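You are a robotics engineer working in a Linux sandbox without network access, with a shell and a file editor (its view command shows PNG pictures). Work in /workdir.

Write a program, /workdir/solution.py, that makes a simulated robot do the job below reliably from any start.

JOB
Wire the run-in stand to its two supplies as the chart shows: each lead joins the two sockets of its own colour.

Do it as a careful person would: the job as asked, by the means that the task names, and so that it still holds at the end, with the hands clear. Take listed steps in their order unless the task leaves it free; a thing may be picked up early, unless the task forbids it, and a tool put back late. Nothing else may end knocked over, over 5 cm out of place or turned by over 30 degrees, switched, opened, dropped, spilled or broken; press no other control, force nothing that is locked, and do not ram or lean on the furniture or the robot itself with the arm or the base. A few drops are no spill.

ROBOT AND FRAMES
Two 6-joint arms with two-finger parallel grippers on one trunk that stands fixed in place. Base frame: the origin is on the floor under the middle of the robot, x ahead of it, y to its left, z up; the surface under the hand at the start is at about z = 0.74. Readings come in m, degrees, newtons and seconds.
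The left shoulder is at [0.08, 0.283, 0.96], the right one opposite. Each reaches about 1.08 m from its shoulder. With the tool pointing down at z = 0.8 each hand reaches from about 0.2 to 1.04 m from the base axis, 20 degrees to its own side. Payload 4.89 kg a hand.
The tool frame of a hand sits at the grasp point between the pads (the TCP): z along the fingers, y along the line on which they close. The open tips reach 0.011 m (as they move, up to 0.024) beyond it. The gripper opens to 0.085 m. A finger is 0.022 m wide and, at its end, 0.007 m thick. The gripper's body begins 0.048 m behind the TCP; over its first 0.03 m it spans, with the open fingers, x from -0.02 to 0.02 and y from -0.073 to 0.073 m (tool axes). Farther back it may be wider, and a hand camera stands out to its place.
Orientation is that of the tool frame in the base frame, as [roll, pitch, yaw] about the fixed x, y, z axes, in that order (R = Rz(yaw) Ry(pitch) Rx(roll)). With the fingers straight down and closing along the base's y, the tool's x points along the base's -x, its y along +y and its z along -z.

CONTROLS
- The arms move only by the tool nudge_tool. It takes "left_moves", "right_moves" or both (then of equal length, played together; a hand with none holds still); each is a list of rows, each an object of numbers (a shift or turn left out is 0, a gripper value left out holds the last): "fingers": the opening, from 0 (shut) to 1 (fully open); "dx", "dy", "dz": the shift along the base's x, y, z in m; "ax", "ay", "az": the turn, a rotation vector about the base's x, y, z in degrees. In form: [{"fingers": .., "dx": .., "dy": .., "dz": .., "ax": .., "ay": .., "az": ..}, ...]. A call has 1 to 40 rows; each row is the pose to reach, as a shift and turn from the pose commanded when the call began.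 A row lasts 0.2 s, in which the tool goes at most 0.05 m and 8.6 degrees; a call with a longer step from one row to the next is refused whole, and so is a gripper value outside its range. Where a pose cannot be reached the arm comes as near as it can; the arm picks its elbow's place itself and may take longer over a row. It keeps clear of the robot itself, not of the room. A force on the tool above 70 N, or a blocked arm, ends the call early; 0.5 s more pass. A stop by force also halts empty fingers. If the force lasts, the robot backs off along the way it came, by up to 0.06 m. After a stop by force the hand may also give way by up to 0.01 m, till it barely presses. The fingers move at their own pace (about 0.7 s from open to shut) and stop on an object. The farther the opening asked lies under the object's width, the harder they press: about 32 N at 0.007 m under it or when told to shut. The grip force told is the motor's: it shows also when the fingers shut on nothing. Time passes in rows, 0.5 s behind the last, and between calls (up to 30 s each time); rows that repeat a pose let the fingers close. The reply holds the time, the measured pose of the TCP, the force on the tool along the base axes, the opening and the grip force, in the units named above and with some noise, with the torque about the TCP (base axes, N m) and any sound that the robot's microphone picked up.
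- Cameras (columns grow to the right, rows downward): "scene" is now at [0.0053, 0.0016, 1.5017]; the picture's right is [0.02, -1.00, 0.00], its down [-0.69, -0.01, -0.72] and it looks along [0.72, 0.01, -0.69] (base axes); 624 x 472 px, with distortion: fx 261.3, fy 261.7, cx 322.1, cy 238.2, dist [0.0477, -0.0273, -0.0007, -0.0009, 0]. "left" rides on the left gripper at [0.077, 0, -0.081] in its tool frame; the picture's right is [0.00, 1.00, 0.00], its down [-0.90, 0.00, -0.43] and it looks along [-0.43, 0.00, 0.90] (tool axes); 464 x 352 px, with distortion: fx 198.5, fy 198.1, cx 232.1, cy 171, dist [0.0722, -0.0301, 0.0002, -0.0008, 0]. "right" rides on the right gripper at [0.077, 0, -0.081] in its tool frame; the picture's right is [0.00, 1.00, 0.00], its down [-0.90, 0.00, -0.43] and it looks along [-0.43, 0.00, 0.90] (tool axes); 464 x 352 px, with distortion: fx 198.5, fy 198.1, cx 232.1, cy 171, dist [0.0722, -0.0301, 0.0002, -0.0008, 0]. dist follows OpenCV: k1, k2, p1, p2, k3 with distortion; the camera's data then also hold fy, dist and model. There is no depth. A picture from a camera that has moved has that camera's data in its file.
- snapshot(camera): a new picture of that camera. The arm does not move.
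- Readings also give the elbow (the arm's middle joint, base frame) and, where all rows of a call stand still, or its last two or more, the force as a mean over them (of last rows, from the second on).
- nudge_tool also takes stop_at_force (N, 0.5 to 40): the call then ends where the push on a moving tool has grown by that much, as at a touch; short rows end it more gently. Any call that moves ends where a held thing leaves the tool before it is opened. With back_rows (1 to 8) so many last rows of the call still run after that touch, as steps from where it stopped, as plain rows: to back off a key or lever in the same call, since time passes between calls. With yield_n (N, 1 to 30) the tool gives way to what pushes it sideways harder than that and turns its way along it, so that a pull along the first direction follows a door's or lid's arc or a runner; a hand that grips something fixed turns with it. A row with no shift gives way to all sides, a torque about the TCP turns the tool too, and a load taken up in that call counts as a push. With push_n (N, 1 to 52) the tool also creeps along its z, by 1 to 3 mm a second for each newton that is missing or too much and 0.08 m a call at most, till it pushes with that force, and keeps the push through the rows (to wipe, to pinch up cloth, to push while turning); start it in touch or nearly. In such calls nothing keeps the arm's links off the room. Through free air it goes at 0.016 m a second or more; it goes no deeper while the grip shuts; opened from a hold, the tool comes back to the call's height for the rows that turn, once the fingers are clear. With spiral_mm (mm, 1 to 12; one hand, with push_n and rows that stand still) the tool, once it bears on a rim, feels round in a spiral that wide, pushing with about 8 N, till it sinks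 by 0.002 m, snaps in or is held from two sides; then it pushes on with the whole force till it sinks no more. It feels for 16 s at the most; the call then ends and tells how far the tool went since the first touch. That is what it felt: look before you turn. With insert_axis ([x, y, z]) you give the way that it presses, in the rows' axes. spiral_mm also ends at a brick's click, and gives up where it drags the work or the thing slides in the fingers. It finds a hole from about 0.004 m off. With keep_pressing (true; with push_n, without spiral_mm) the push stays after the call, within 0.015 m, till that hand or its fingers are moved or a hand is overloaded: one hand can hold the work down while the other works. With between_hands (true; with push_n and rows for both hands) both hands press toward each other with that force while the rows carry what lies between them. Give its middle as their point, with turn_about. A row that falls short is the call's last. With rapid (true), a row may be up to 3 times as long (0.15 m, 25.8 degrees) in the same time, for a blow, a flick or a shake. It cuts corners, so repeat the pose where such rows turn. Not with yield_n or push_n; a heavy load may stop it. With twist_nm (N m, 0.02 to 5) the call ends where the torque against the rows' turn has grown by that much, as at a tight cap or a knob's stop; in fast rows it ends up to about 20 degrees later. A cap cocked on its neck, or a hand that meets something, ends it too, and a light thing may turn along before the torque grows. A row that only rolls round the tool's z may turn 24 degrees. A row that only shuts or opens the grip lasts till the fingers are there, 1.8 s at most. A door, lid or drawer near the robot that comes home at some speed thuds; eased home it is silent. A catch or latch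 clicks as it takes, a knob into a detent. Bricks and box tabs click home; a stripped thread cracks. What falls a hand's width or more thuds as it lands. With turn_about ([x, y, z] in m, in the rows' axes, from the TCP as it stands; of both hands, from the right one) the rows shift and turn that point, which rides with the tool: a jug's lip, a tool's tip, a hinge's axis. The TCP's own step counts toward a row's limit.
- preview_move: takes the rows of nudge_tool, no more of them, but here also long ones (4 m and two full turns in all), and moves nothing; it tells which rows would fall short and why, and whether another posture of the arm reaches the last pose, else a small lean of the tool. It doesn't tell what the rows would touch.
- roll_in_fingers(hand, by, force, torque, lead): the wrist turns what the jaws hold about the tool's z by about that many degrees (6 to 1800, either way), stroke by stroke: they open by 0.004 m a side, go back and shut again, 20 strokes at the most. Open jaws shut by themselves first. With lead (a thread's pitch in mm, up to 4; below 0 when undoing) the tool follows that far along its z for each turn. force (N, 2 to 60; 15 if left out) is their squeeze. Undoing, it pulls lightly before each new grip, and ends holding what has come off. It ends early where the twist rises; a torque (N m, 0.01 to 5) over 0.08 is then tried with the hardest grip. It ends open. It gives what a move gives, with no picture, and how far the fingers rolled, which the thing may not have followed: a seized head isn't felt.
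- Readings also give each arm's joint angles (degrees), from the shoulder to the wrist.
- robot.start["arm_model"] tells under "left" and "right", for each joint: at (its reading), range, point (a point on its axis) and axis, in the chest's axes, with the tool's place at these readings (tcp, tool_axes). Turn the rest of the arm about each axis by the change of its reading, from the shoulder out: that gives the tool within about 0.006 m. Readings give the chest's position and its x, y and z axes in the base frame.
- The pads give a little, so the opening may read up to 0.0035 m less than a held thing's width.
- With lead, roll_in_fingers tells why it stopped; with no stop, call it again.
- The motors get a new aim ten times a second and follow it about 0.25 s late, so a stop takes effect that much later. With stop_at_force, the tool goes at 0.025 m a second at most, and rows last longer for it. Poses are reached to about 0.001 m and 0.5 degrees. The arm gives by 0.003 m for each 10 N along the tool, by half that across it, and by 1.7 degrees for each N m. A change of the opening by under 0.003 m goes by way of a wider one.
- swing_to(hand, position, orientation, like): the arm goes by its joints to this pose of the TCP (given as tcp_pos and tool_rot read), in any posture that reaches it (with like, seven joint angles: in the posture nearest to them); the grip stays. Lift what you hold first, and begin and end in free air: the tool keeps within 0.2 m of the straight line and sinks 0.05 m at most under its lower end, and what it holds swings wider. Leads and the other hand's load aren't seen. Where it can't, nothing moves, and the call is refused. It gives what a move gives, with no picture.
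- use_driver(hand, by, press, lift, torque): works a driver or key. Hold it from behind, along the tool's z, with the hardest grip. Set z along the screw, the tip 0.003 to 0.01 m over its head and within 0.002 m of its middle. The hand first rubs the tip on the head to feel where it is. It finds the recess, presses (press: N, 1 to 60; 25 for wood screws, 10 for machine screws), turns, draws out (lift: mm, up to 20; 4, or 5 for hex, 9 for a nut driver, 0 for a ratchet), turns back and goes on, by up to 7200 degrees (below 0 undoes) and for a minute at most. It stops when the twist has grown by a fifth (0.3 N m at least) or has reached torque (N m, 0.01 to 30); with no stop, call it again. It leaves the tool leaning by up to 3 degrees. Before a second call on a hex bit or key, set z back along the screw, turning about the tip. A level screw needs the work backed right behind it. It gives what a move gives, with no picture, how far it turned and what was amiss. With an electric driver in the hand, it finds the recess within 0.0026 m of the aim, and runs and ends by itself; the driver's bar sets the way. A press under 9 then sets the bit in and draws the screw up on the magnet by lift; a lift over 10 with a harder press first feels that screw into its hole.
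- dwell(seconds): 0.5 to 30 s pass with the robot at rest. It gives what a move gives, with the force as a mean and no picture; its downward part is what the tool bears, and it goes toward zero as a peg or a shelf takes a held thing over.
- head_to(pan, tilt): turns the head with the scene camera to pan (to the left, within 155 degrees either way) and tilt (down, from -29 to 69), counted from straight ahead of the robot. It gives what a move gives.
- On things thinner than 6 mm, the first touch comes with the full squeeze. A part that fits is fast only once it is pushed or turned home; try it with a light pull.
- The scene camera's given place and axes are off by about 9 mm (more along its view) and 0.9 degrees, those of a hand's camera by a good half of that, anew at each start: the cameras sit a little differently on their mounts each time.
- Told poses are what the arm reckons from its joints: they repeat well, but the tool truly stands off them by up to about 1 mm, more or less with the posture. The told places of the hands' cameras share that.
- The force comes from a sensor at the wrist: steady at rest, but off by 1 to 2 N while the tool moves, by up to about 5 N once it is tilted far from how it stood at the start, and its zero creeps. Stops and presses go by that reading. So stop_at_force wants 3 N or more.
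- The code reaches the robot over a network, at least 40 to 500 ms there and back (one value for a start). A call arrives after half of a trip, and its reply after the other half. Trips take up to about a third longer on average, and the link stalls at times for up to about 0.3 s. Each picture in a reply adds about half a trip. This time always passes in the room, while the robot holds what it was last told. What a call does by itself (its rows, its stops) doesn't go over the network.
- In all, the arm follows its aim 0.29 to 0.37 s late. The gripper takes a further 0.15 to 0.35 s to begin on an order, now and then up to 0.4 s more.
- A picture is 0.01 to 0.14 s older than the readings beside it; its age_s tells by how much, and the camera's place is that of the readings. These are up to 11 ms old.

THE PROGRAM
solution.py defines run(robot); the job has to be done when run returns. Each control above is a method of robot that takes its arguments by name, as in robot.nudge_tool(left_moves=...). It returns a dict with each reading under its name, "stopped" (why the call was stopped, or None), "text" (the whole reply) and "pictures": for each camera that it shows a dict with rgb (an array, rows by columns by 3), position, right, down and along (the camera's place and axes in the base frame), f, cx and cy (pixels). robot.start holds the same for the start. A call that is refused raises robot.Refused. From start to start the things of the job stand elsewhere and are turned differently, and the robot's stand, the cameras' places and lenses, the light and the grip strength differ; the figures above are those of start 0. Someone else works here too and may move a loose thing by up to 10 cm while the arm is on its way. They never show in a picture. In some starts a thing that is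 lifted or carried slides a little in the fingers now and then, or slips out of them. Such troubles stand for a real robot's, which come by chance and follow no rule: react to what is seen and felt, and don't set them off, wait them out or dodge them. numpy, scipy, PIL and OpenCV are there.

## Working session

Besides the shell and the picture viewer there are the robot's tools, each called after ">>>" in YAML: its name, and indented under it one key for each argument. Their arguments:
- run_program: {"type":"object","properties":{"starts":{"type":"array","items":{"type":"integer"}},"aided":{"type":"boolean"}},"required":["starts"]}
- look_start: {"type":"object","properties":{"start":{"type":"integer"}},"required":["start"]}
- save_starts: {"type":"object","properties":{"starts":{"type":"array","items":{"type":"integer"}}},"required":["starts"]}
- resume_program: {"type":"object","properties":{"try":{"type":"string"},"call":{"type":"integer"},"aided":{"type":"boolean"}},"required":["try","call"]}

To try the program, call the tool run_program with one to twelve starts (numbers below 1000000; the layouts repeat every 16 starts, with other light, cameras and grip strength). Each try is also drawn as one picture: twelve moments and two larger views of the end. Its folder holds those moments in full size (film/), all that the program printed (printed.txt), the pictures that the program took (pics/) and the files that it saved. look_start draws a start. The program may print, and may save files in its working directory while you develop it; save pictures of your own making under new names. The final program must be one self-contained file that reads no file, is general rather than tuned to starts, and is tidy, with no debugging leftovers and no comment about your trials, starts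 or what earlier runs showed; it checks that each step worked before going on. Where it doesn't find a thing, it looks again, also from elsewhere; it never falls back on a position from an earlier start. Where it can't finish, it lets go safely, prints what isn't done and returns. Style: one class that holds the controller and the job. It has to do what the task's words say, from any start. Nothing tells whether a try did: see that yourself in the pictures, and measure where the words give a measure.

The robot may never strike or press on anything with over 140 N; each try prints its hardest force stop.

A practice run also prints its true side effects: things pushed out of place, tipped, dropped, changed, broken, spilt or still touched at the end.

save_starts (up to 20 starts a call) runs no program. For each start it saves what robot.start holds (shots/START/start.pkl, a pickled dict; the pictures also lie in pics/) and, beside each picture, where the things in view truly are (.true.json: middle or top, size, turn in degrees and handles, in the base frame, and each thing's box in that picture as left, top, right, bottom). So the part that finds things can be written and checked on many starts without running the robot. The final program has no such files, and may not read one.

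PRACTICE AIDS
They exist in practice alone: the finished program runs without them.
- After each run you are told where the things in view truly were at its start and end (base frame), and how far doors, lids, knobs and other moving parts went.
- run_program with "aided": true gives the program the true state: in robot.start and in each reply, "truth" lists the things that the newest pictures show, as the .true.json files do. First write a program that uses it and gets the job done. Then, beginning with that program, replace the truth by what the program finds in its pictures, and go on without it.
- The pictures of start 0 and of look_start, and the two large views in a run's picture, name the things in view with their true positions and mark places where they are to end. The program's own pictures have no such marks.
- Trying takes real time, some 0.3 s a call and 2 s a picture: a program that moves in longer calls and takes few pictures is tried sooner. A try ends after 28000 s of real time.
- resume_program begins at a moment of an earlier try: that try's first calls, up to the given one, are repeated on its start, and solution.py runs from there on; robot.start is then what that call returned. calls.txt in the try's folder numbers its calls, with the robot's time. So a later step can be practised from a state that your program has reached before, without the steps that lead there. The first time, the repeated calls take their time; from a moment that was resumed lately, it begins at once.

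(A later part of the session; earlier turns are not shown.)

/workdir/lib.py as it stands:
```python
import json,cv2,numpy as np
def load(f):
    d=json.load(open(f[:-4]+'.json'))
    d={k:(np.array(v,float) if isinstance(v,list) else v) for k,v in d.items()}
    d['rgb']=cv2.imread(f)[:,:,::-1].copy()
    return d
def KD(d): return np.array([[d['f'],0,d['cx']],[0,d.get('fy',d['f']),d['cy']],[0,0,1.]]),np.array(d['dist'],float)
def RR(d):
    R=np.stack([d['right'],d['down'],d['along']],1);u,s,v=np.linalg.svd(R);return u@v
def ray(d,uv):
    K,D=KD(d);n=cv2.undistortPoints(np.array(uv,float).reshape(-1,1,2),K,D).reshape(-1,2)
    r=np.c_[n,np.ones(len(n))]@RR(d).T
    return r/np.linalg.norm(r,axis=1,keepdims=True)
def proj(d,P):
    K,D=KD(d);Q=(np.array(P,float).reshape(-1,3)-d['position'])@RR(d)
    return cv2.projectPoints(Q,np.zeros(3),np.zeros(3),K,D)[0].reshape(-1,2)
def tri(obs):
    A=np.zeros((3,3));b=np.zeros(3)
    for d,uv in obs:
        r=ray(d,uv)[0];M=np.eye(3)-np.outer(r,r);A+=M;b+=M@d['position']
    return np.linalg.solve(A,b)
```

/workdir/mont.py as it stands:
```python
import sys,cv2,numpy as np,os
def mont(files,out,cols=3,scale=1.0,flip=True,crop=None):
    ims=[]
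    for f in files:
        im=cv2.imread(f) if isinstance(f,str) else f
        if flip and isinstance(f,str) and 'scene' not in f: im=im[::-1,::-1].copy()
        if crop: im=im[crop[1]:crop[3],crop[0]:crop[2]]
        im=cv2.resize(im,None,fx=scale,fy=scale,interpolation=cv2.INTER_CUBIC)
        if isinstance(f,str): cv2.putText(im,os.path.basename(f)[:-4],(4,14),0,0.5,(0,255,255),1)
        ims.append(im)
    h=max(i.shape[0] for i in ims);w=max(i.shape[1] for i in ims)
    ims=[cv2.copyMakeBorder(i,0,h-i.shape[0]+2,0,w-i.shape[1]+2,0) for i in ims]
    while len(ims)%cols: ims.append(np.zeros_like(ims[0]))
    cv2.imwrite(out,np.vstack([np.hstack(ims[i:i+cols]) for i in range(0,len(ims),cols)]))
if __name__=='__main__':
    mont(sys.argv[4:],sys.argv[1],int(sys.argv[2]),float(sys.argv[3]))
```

>>> save_starts:
  starts: [16,17,18,19,20,21,22,23,24,25,26,27,28,29,30,31,32,33,34,35]

```text
shots/16: start.pkl, pics/000_scene.true.json, pics/000_right.true.json, pics/000_left.true.json
shots/17: start.pkl, pics/000_scene.true.json, pics/000_right.true.json, pics/000_left.true.json
shots/18: start.pkl, pics/000_scene.true.json, pics/000_right.true.json, pics/000_left.true.json
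shots/19: start.pkl, pics/000_scene.true.json, pics/000_right.true.json, pics/000_left.true.json
shots/20: start.pkl, pics/000_scene.true.json, pics/000_right.true.json, pics/000_left.true.json
shots/21: start.pkl, pics/000_scene.true.json, pics/000_right.true.json, pics/000_left.true.json
shots/22: start.pkl, pics/000_scene.true.json, pics/000_right.true.json, pics/000_left.true.json
shots/23: start.pkl, pics/000_scene.true.json, pics/000_right.true.json, pics/000_left.true.json
shots/24: start.pkl, pics/000_scene.true.json, pics/000_right.true.json, pics/000_left.true.json
shots/25: start.pkl, pics/000_scene.true.json, pics/000_right.true.json, pics/000_left.true.json
shots/26: start.pkl, pics/000_scene.true.json, pics/000_right.true.json, pics/000_left.true.json
shots/27: start.pkl, pics/000_scene.true.json, pics/000_right.true.json, pics/000_left.true.json
shots/28: start.pkl, pics/000_scene.true.json, pics/000_right.true.json, pics/000_left.true.json
shots/29: start.pkl, pics/000_scene.true.json, pics/000_right.true.json, pics/000_left.true.json
shots/30: start.pkl, pics/000_scene.true.json, pics/000_right.true.json, pics/000_left.true.json
shots/31: start.pkl, pics/000_scene.true.json, pics/000_right.true.json, pics/000_left.true.json
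shots/32: start.pkl, pics/000_scene.true.json, pics/000_right.true.json, pics/000_left.true.json
shots/33: start.pkl, pics/000_scene.true.json, pics/000_right.true.json, pics/000_left.true.json
shots/34: start.pkl, pics/000_scene.true.json, pics/000_right.true.json, pics/000_left.true.json
shots/35: start.pkl, pics/000_scene.true.json, pics/000_right.true.json, pics/000_left.true.json
```

```bash
cd /workdir; grep -h "^push" runs/006_start1/printed.txt | cut -c150-600; python3 - <<'EOF'
import cv2,numpy as np
from mont import mont
ims=[]
for i in range(36):
    c='left' if i%2 else 'right'
    im=cv2.imread(f'shots/{i}/pics/000_{c}.png')[::-1,::-1][100:,:].copy()
    cv2.putText(im,str(i),(4,14),0,0.5,(0,255,255),1)
    ims.append(im)
mont(ims,'tmp/a.png',6,0.66)
EOF
```

```text
e force on the tool changed by as much as was asked; the commanded pose now lies on the row's line, as far along as the tool got ['heard: snap', "stopped in row 13 (left hand): the force on the tool changed by as much as was asked; the commanded pose now lies on the row's line, as far along as the tool got"]


he force on the tool changed by as much as was asked; the commanded pose now lies on the row's line, as far along as the tool got ['heard: snap', "stopped in row 13 (left hand): the force on the tool changed by as much as was asked; the commanded pose now lies on the row's line, as far along as the tool got"]
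ce on the tool changed by as much as was asked; the commanded pose now lies on the row's line, as far along as the tool got ["stopped in row 9 (left hand): the force on the tool changed by as much as was asked; the commanded pose now lies on the row's line, as far along as the tool got"]
```

View /workdir/tmp/a.png

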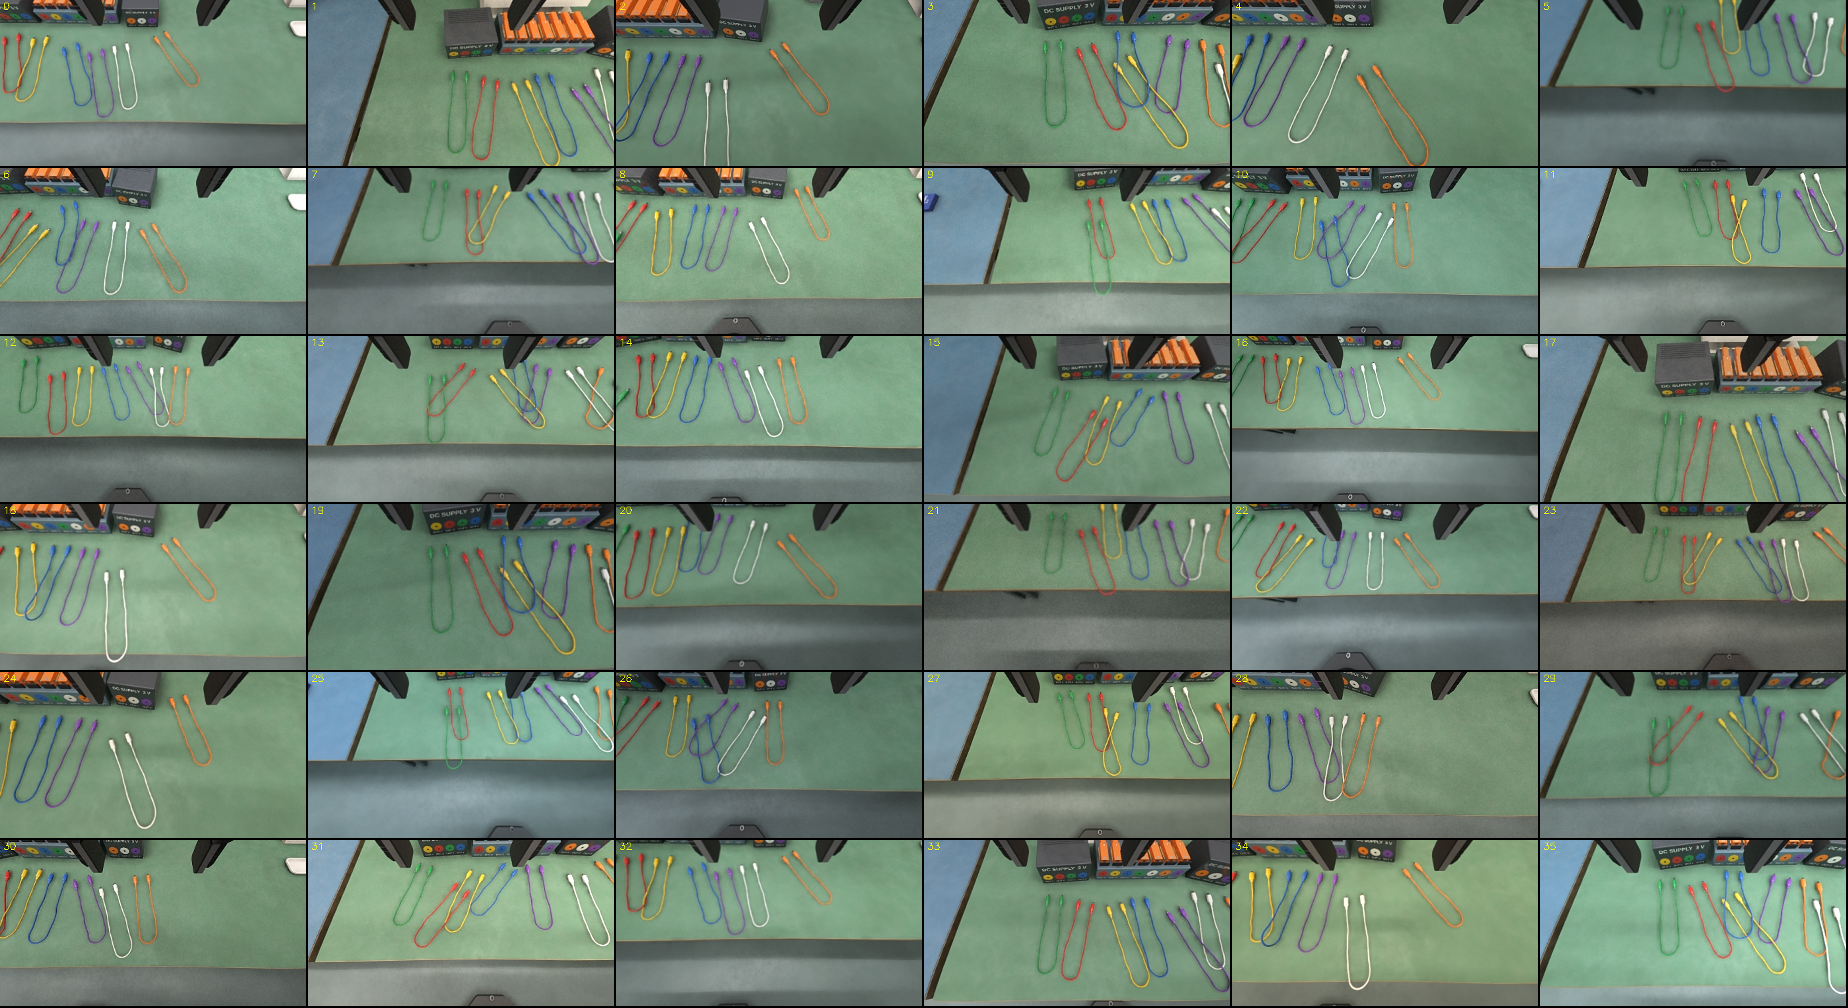

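```bash
cd /workdir; ls; cat > tmp/col.py <<'EOF'
import sys,pickle,json;sys.path.insert(0,'/workdir')
from lib import *
np.set_printoptions(precision=3,suppress=True,linewidth=200)
data={}
mats=[]
for i in range(36):
    s=pickle.load(open(f'shots/{i}/start.pkl','rb'))
    for c in ('left','right'):
        d=s['pictures'][c];im=d['rgb'].astype(np.float32)
        T=json.load(open(f'shots/{i}/pics/000_{c}.true.json'))['things']
        for t in T:
            if 'plug' not in t['name'] or 'box' not in t: continue
            l,tp,r,b=t['box']
            if l<15 or r>450 or tp<15 or b>205: continue
            patch=im[max(tp-25,0):b+25,max(l-25,0):r+25].reshape(-1,3);mat=np.median(patch,0)
            p=cv2.blur(im,(2,2))[tp-2:b+3,l-2:r+3].reshape(-1,3)
            q=np.log((p+5)/(mat+5));
            col=t['name'].split()[0]
            dirs=dict(red=[1,-1,-1],yellow=[1,.3,-2],green=[-2,1,-.5],blue=[-1,-.3,1.3],purple=[.5,-1,.7],white=[1,.6,1],orange=[1,-.2,-1])
            v=np.array(dirs[col],float)
            if col!='white': v-=v.mean()
            k=np.argsort(q@v)[-14:]
            data.setdefault(col,[]).append(np.r_[(p[k].mean(0)/mat),p[k].mean(0)]);mats.append(mat)
mats=np.array(mats);print('mat',mats.mean(0),mats.min(0),mats.max(0),np.percentile(mats/mats[:,1:2],[1,50,99],axis=0))
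for k,v in data.items():
    v=np.array(v);ch=v[:,:3]/v[:,:3].sum(1,keepdims=True)
    print(k,len(v),'ratio',np.median(v[:,:3],0),v[:,:3].std(0),'rgb',np.median(v[:,3:],0),'chroma',np.percentile(ch,[3,50,97],axis=0).tolist().__repr__()[:0],np.percentile(ch,3,axis=0),np.percentile(ch,97,axis=0))
EOF
python3 tmp/col.py; python3 -c "
import cv2,scipy,numpy;print(cv2.__version__,scipy.__version__,numpy.__version__)"
```

```text
base.py
lib.py
mont.py
pics
runs
shots
show.py
solution.py
start0
tmp
mat [113.843 144.422 117.738] [ 81. 105.  89.] [146. 186. 163.] [[0.734 1.    0.744]
 [0.787 1.    0.812]
 [0.862 1.    0.889]]
green 47 ratio [0.593 1.077 0.771] [0.052 0.075 0.062] rgb [ 64.857 152.518  84.679] chroma  [0.231 0.434 0.308] [0.251 0.459 0.319]
red 62 ratio [1.767 0.47  0.497] [0.127 0.045 0.05 ] rgb [194.857  65.339  54.92 ] chroma  [0.611 0.156 0.167] [0.677 0.187 0.203]
yellow 80 ratio [1.929 1.276 0.502] [0.183 0.13  0.129] rgb [218.134 184.58   55.768] chroma  [0.479 0.336 0.08 ] [0.567 0.359 0.173]
blue 79 ratio [0.496 0.714 1.428] [0.065 0.075 0.133] rgb [ 55.589 102.536 168.5  ] chroma  [0.165 0.261 0.524] [0.204 0.279 0.568]
purple 83 ratio [1.155 0.557 1.375] [0.052 0.035 0.059] rgb [135.464  82.875 168.607] chroma  [0.369 0.171 0.434] [0.378 0.192 0.456]
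4.12.0 1.16.1 2.3.5
```

```bash
cd /workdir; mkdir -p src; cat > src/00_head.py <<'EOF'
"""Wires the run-in stand to its two supplies: each lead joins the two sockets of its colour."""
from types import SimpleNamespace

import cv2
import numpy as np
from scipy import ndimage
from scipy.optimize import least_squares, linear_sum_assignment
from scipy.spatial.transform import Rotation

UP = np.array([0.0, 0.0, 1.0])
SIDE = {"left": 1, "right": -1}

# Colours of the leads and rings, as multiples of the mat's red, green and blue.
COLOURS = {
    "red": (1.75, 0.36, 0.38), "orange": (2.10, 0.85, 0.35), "yellow": (1.95, 1.26, 0.35),
    "green": (0.42, 1.00, 0.62), "blue": (0.40, 0.68, 1.50), "purple": (1.16, 0.48, 1.42),
    "white": (2.00, 1.60, 1.88),
}
MAT_TINT = np.array([0.787, 1.0, 0.812])

# The equipment (m).
TABLE_GUESS = 0.74
SOCKET_HEIGHT = 0.0418
SUPPLY_SOCKETS = {"left": 4, "right": 3}
STAND_SOCKETS = 7
BOX_MARGIN, BOX_DEPTH, BOX_HEIGHT = 0.024, 0.14, 0.103


class Patcher:
    """Controller of both arms, and the wiring job."""

    def __init__(self, robot):
        self.robot = robot
        self.now = robot.start
        self.mount = {hand: np.zeros(6) for hand in SIDE}
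        self.table = {hand: TABLE_GUESS for hand in SIDE}
        self.boxes = {}
        self.sockets = []

EOF
cat > src/10_geom.py <<'EOF'
    # ---------------------------------------------------------------- geometry

    @staticmethod
    def axes(yaw, pitch=0.0):
        """Rows: ahead, to the left and up, for a heading and a rise in degrees."""
        return Rotation.from_euler("ZY", [yaw, -pitch], degrees=True).as_matrix().T

    @staticmethod
    def attitude(yaw, tilt, roll=0.0):
        """Tool axes with the fingers down, their tips leaning ahead by tilt and the camera behind."""
        return Rotation.from_euler("ZYX", [yaw, -tilt, roll], degrees=True).as_matrix() @ np.diag([-1.0, 1.0, -1.0])

    @staticmethod
    def distort(view, xy):
        k1, k2, p1, p2, k3 = view.dist
        x, y = xy[..., 0], xy[..., 1]
        r2 = np.minimum(x * x + y * y, 2.6)
        gain = 1 + r2 * (k1 + r2 * (k2 + r2 * k3))
        return np.stack([x * gain + 2 * p1 * x * y + p2 * (r2 + 2 * x * x),
                         y * gain + 2 * p2 * x * y + p1 * (r2 + 2 * y * y)], -1)

    def project(self, view, points):
        local = (points - view.eye) @ view.frame
        xy = np.clip(local[..., :2] / np.maximum(local[..., 2:], 1e-3), -8, 8)
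        return self.distort(view, xy) * view.focus + view.centre

    def unproject(self, view, pixels, height):
        """Where the rays of these pixels meet a level plane; far away for rays that don't."""
        seen = (pixels - view.centre) / view.focus
        xy = seen.copy()
        for _ in range(6):
            xy += seen - self.distort(view, xy)
        rays = np.concatenate([xy, np.ones_like(xy[..., :1])], -1) @ view.frame.T
        return view.eye + rays * (view.eye[2] - height) / np.maximum(-rays[..., 2:], 1e-3)

    def sample(self, view, image, points, outside=0.0):
        """Values of an image of this view at points of the room."""
        pixels = np.moveaxis(self.project(view, points)[..., ::-1], -1, 0)
        layers = [ndimage.map_coordinates(layer, pixels, order=1, cval=outside)
                  for layer in np.moveaxis(np.atleast_3d(image), -1, 0)]
        return np.stack(layers, -1) if image.ndim == 3 else layers[0]

    # ---------------------------------------------------------------- controller

    def pose(self, hand):
        turn = Rotation.from_euler("xyz", self.now[hand + "_tool_rot"], degrees=True)
        return np.array(self.now[hand + "_tcp_pos"]), turn.as_matrix()

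    def force(self, hand):
        return np.array(self.now.get(hand + "_mean force", self.now[hand + "_contact_force"]))

    def nudge(self, hand, steps, gap=None, **options):
        """Plays rows of shift and turn; tells whether they ran to their end."""
        rows = [dict(zip(("dx", "dy", "dz", "ax", "ay", "az"), map(float, step))) for step in steps]
        if gap is not None:
            for row in rows:
                row["fingers"] = gap / 0.085
        self.now = self.robot.nudge_tool(**{hand + "_moves": rows}, **options)
        return not self.now["stopped"]

    def shift(self, hand, by, gap=None, step=0.01, **options):
        count = int(np.clip(np.ceil(np.linalg.norm(by) / step), 1, 38))
        shares = np.minimum(np.arange(1, count + 3) / count, 1)
        return self.nudge(hand, np.outer(shares, np.r_[by, 0, 0, 0]), gap, **options)

    def travel(self, hand, *poses, gap=None, step=0.04, **options):
        """Goes through these poses in straight lines; tells whether it got to the last."""
        way = []
        place, turn = self.pose(hand)
        for goal, goal_turn in poses:
            spin = Rotation.from_matrix(goal_turn @ turn.T).as_rotvec()
            count = int(np.ceil(max(np.linalg.norm(goal - place) / step, np.degrees(np.linalg.norm(spin)) / 7, 0.1)))
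            way += [(place + (goal - place) * s, Rotation.from_rotvec(spin * s).as_matrix() @ turn)
                    for s in np.arange(1, count + 1) / count]
            place, turn = goal, goal_turn
        for first in range(0, len(way), 20):
            here, here_turn = self.pose(hand)
            steps = [np.r_[p - here, Rotation.from_matrix(r @ here_turn.T).as_rotvec(degrees=True)]
                     for p, r in way[first:first + 20]]
            if not self.nudge(hand, steps + steps[-1:] * 2, gap, **options):
                return False
        return np.linalg.norm(self.pose(hand)[0] - place) < 0.004

    def look(self, hand):
        picture = self.robot.snapshot(camera=hand)["pictures"][hand]
        told = Rotation.from_matrix(np.stack([picture[k] for k in ("right", "down", "along")], 1))
        view = SimpleNamespace(
            hand=hand, rgb=np.asarray(picture["rgb"], np.float32), tool=self.pose(hand),
            gap=self.now[hand + "_finger_gap"], told=(np.array(picture["position"]), told.as_matrix()),
            focus=np.array([picture["f"], picture.get("fy", picture["f"])]),
            centre=np.array([picture["cx"], picture["cy"]]), dist=picture.get("dist", np.zeros(5)))
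        return self.mounted(view, self.mount[hand])

    @staticmethod
    def mounted(view, mount):
        """Corrects the camera's told place by the shift and turn that it has on its mount."""
        eye, frame = view.told
        view.eye = eye + frame @ mount[:3]
        view.frame = frame @ Rotation.from_rotvec(mount[3:]).as_matrix()
        return view

EOF
cat > src/20_sockets.py <<'EOF'
    # ---------------------------------------------------------------- sockets

    def circles(self, yaw, radii, count):
        """Offsets of points on circles in an upright face with this heading."""
        angles = np.arange(count) * 2 * np.pi / count
        rim = np.outer(np.cos(angles), self.axes(yaw)[1]) + np.outer(np.sin(angles), UP)
        return np.multiply.outer(radii, rim)

    def find_rings(self, view):
        """Evenly coloured discs of a ring's size with a dark hole in the middle."""
        value = view.rgb.max(2)
        dent = np.max([ndimage.gaussian_filter(value, 2 * s) - ndimage.gaussian_filter(value, s) for s in (0.8, 1.5, 3)], 0)
        holes = np.argwhere((dent == ndimage.maximum_filter(dent, 5)) & (dent > 4))[:, ::-1].astype(float)
        places = self.unproject(view, holes, self.table[view.hand] + SOCKET_HEIGHT)
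        places = places[(np.linalg.norm(places - view.eye, axis=1) < 0.7) & (places[:, 0] > view.eye[0])]
        headings = (-25, 0, 25)
        scores = []
        for yaw in headings:
            seen = self.sample(view, view.rgb, places[:, None, None] + self.circles(yaw, [0, 0.008, 0.011, 0.019], 24))
            colour = np.median(seen[:, 1:3], (1, 2))
            off = np.linalg.norm(seen - colour[:, None, None], axis=-1)
            contrast = np.minimum(np.percentile(off[:, 3], 15, 1), 2 * (colour.max(1) - seen[:, 0, 0].max(1)))
            scores.append(contrast / (np.percentile(off[:, 1:3], 90, (1, 2)) + 4))
        rings = []
        for i in np.argsort(-np.max(scores, 0)):
            if np.max(scores, 0)[i] > 1.5 and all(np.linalg.norm(places[i] - r.place) > 0.02 for r in rings):
                ring = self.centre_ring(view, places[i], headings[np.argmax(scores, 0)[i]])
                if ring:
                    rings.append(ring)
        return rings

    def centre_ring(self, view, place, yaw):
        """Fits a ring's outline; None unless it is all there and of the right size."""
        radii = np.linspace(0.010, 0.0205, 36)
        angles = np.arange(48) * 2 * np.pi / 48
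        waves = np.stack([np.ones(48)] + [f(k * angles) for k in (1, 2) for f in (np.cos, np.sin)], 1)
        for _ in range(3):
            seen = self.sample(view, view.rgb, place + self.circles(yaw, radii, 48))
            inner, outer = seen[:4].mean(0), seen[-4:].mean(0)
            share = ((seen - outer) * (inner - outer)).sum(-1) / (((inner - outer) ** 2).sum(-1) + 1e-6)
            edge = radii[0] + np.clip(share, -0.2, 1.2).mean(0) * np.ptp(radii)
            fit = np.linalg.lstsq(waves, edge, rcond=None)[0]
            place = place + fit[1] * self.axes(yaw)[1] + fit[2] * UP
        if np.std(edge - waves @ fit) > 0.0004 or not 0.0135 < fit[0] < 0.018:
            return None
        pixel = self.project(view, place)
        return SimpleNamespace(view=view, pixel=pixel, rgb=np.median(inner, 0),
                               place=self.unproject(view, pixel, self.table[view.hand] + SOCKET_HEIGHT))

    def ring_rows(self, hand, rings):
        """Sorts sightings into sockets, and these into the hand's supply and the stand, left to right."""
        groups = []
        for ring in sorted(rings, key=lambda r: np.linalg.norm(r.place - r.view.eye)):
            near = [g for g in groups if abs(g[0].place[1] - ring.place[1]) < 0.018
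                    and abs(g[0].place[0] - ring.place[0]) < 0.03]
            if near:
                near[0].append(ring)
            else:
                groups.append([ring])
        rows, last = [], None
        for group in sorted(groups, key=lambda g: -g[0].place[1]):
            place = np.median([r.place for r in group], 0)
            if last is None or np.linalg.norm(place - last) > 0.053:
                rows.append([])
            rows[-1].append(group)
            last = place
        rows = [row for row in rows if len(row) > 1][::SIDE[hand]]
        for supply, stand in zip(rows, rows[1:]):
            if (len(supply), len(stand)) == (SUPPLY_SOCKETS[hand], STAND_SOCKETS):
                return supply, stand
        return None

    def row_places(self, row, count):
        """The sockets of a row given as middle, heading and spacing, left to right."""
        return row[:3] - np.outer((np.arange(count) - (count - 1) / 2) * row[4], self.axes(row[3])[1])

    def adjust(self, hand, rows):
        """Solves for the camera's mount and both rows at once; gives the rows and the typical miss in pixels."""
        guess = [self.mount[hand]]
        for row in rows:
            places = np.array([group[0].place for group in row])
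            span = places[0] - places[-1]
            guess.append(np.r_[places.mean(0), np.degrees(np.arctan2(-span[0], span[1])),
                               np.linalg.norm(span) / (len(row) - 1)])
        views = list({id(r.view): r.view for row in rows for group in row for r in group}.values())

        def misses(x):
            for view in views:
                self.mounted(view, x[:6])
            out = [self.project(ring.view, place) - ring.pixel
                   for row, params in zip(rows, x[6:].reshape(2, 5))
                   for group, place in zip(row, self.row_places(params, len(row))) for ring in group]
            return np.r_[np.ravel(out), x[:3] * 20, x[3:6] * 10]

        fit = least_squares(misses, np.concatenate(guess), x_scale="jac", loss="soft_l1", f_scale=0.3)
        return fit.x[:6], fit.x[6:].reshape(2, 5), np.median(np.abs(fit.fun))

    def survey(self, hand):
        """Finds the sockets of the stand and of this hand's supply, and calibrates the hand's camera on them."""
        rings, rows = [], None
        for x, y in ((0.55, 0.12), (0.62, 0.22), (0.62, 0.02), (0.45, 0.12), (0.7, 0.3), (0.7, -0.05)):
            spot = np.array([x, y * SIDE[hand], self.table[hand] + 0.19])
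            self.travel(hand, (spot, self.attitude(0, 42)), gap=0.085)
            rings += self.find_rings(self.look(hand))
            rows = self.ring_rows(hand, rings)
            if rows:
                break
        else:
            return False
        places = np.array([group[0].place for row in rows for group in row])
        middle = places.mean(0)
        span = rows[1][0][0].place - rows[1][-1][0].place
        heading = np.degrees(np.arctan2(-span[0], span[1]))
        for swing, tilt, roll, reach, aside in ((-30, 20, 0, 0.18, 0), (0, 25, 22, 0.16, 0), (30, 20, 0, 0.18, 0),
                                                (0, 0, 0, 0.17, -0.06), (0, 25, -22, 0.16, 0),
                                                (0, 42, 0, 0.17, 0.06)):
            turn = self.attitude(heading + swing, tilt, roll)
            spot = middle + aside * self.axes(heading)[1] - turn @ np.array([-0.43, 0, 0.9]) * reach + 0.03 * UP
            self.travel(hand, (spot, turn))
            rings += self.find_rings(self.look(hand))
        rows = self.ring_rows(hand, rings)
        if not rows:
            return False
        mount, fitted, miss = self.adjust(hand, rows)
        if miss > 0.3:
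            return False
        self.mount[hand] = mount
        self.table[hand] = fitted[:, 2].mean() - SOCKET_HEIGHT
        self.note_sockets(hand, rows, fitted)
        return True

    def note_sockets(self, hand, rows, fitted):
        """Names the rings' colours; the hand takes those of its supply and their partners on the stand."""
        names = list(COLOURS)
        wanted = np.array(list(COLOURS.values())) * MAT_TINT
        wanted /= wanted.sum(1, keepdims=True)
        seen = [np.array([np.median([r.rgb for r in group], 0) for group in row]) for row in rows]
        white = seen[1][np.argmax(seen[1].min(1))]
        mine = None
        for name, colours, row in zip((hand, "stand"), seen, fitted):
            tints = colours / white
            tints /= tints.sum(1, keepdims=True)
            found = [names[k] for k in linear_sum_assignment(((tints[:, None] - wanted) ** 2).sum(-1))[1]]
            mine = mine or found
            self.boxes[name] = SimpleNamespace(place=row[:3], yaw=row[3], half=(len(found) - 1) / 2 * row[4] + BOX_MARGIN)
            self.sockets += [SimpleNamespace(hand=hand, colour=colour, place=place, yaw=row[3], box=name, wired=False)
                             for colour, place in zip(found, self.row_places(row, len(found))) if colour in mine]

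EOF
cat > src/dev.py <<'EOF'
import pickle, time
np.set_printoptions(precision=4, suppress=True, linewidth=200)
class Dev(Patcher):
    def __init__(self, robot):
        super().__init__(robot); self.log=[]; self.calls=0; self.t0=time.time()
    def who(self):
        import sys
        f=sys._getframe(2); names=[]
        while f and len(names)<3:
            if f.f_code.co_name not in ('nudge','travel','shift','look','who'): names.append(f.f_code.co_name)
            f=f.f_back
        return names[0]
    def nudge(self, hand, steps, gap=None, **o):
        ok=super().nudge(hand, steps, gap, **o); r=self.now; self.calls+=1
        extra=[l[:90] for l in r['text'].split('\n') if not l.startswith(('left_','right_','chest','head','clock','left joints','right joints'))]
        print(f'  #{self.calls}',self.who(),hand[0],r['clock'],r[hand+'_tcp_pos'],r[hand+'_tool_rot'],'F',self.force(hand).round(1),'gap',r[hand+'_finger_gap'],*extra)
        return ok
    def look(self, hand):
        v=super().look(hand); self.calls+=1
        d=dict(vars(v)); d['rgb']=v.rgb.astype(np.uint8); d['tag']=f'{self.who()} #{self.calls}'; d['cam']=hand; d['call']=self.calls
        d['wired']=[s.wired for s in self.sockets]
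        print(f'  #{self.calls} pic {len(self.log)}',self.who())
        self.log.append(d); return v
    def adjust(self, hand, rows):
        out=super().adjust(hand, rows); print('adjust',hand,out,[[len(g) for g in r] for r in rows]); return out
    def save(self):
        pickle.dump(self.log,open('log.pkl','wb'))
        pickle.dump({k:getattr(self,k) for k in ('mount','table','boxes','sockets')},open('state.pkl','wb'))
        print('real time',time.time()-self.t0)
EOF
cat src/00_head.py src/10_geom.py src/20_sockets.py src/dev.py - > solution.py <<'EOF'
def run(robot):
    j=Dev(robot)
    try:
        park={h:(np.array([0.5,0.45*s,1.1]),j.attitude(0,0)) for h,s in SIDE.items()}
        j.travel('right',park['right'])
        for h in SIDE:
            print('survey',j.survey(h))
            ss=[s for s in j.sockets if s.hand==h]
            print([(s.colour,s.place) for s in ss], j.table[h])
            yaw=j.boxes['stand'].yaw; A=j.axes(yaw); mid=np.mean([s.place for s in ss],0)
            for aside,hh in ((0,0.30),(0.1*SIDE[h],0.22)):
                R=j.attitude(yaw,-8)
                eye=mid-0.15*A[0]+aside*A[1]; eye[2]=j.table[h]+hh
                j.travel(h,(eye-R@np.array([0.077,0,-0.081]),R),gap=0.022); j.look(h)
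            R=j.attitude(yaw,10)
            for aside in (0,0.1*SIDE[h]):
                p=mid-0.13*A[0]+aside*A[1]; p[2]=j.table[h]+0.07
                j.travel(h,(p,R)); j.look(h)
            j.travel(h,(p+0.15*UP,R),park[h])
    finally:
        j.save()
EOF
cat > tmp/t.py <<'EOF'
import sys,pickle,time;sys.path.insert(0,'/workdir')
import solution as S, numpy as np
L=pickle.load(open('runs/004_start1/log.pkl','rb'))
class Rb:
    def __init__(s): s.start=L[0]['r']
    def snapshot(s,camera): return {'pictures':{camera:s.p}}
rb=Rb();j=S.Dev(rb);rings=[]
for p in L[:7]:
    rb.p=p;t=time.time();r=j.find_rings(j.look('left'));print(len(r),time.time()-t);rings+=r
rows=j.ring_rows('left',rings);t=time.time();m,f,e=j.adjust('left',rows);print(time.time()-t);j.note_sockets('left',rows,f)
print([(s.colour,s.place) for s in j.sockets])
EOF
python3 tmp/t.py
```

```text
  #1 pic 0 <module>
12 0.09892606735229492
  #2 pic 1 <module>
9 0.07833623886108398
  #3 pic 2 <module>
8 0.08536505699157715
  #4 pic 3 <module>
10 0.08150339126586914
  #5 pic 4 <module>
7 0.0684061050415039
  #6 pic 5 <module>
11 0.0772860050201416
  #7 pic 6 <module>
10 0.07203459739685059
adjust left (array([ 0.0008,  0.001 , -0.0045, -0.0089, -0.0012,  0.0001]), array([[ 0.7438,  0.2555,  0.7814,  4.2778,  0.0402],
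       [ 0.7541, -0.0008,  0.7813, -0.075 ,  0.0419]]), np.float64(0.050016751073471255)) [[6, 6, 6, 7], [7, 7, 6, 6, 6, 5, 1]]
0.2847461700439453
[('yellow', array([0.7393, 0.3156, 0.7814])), ('red', array([0.7423, 0.2755, 0.7814])), ('green', array([0.7453, 0.2355, 0.7814])), ('blue', array([0.7483, 0.1954, 0.7814])), ('red', array([0.7543, 0.125 , 0.7813])), ('yellow', array([0.7542, 0.083 , 0.7813])), ('blue', array([0.7542, 0.0411, 0.7813])), ('green', array([ 0.7541, -0.0008,  0.7813]))]
```

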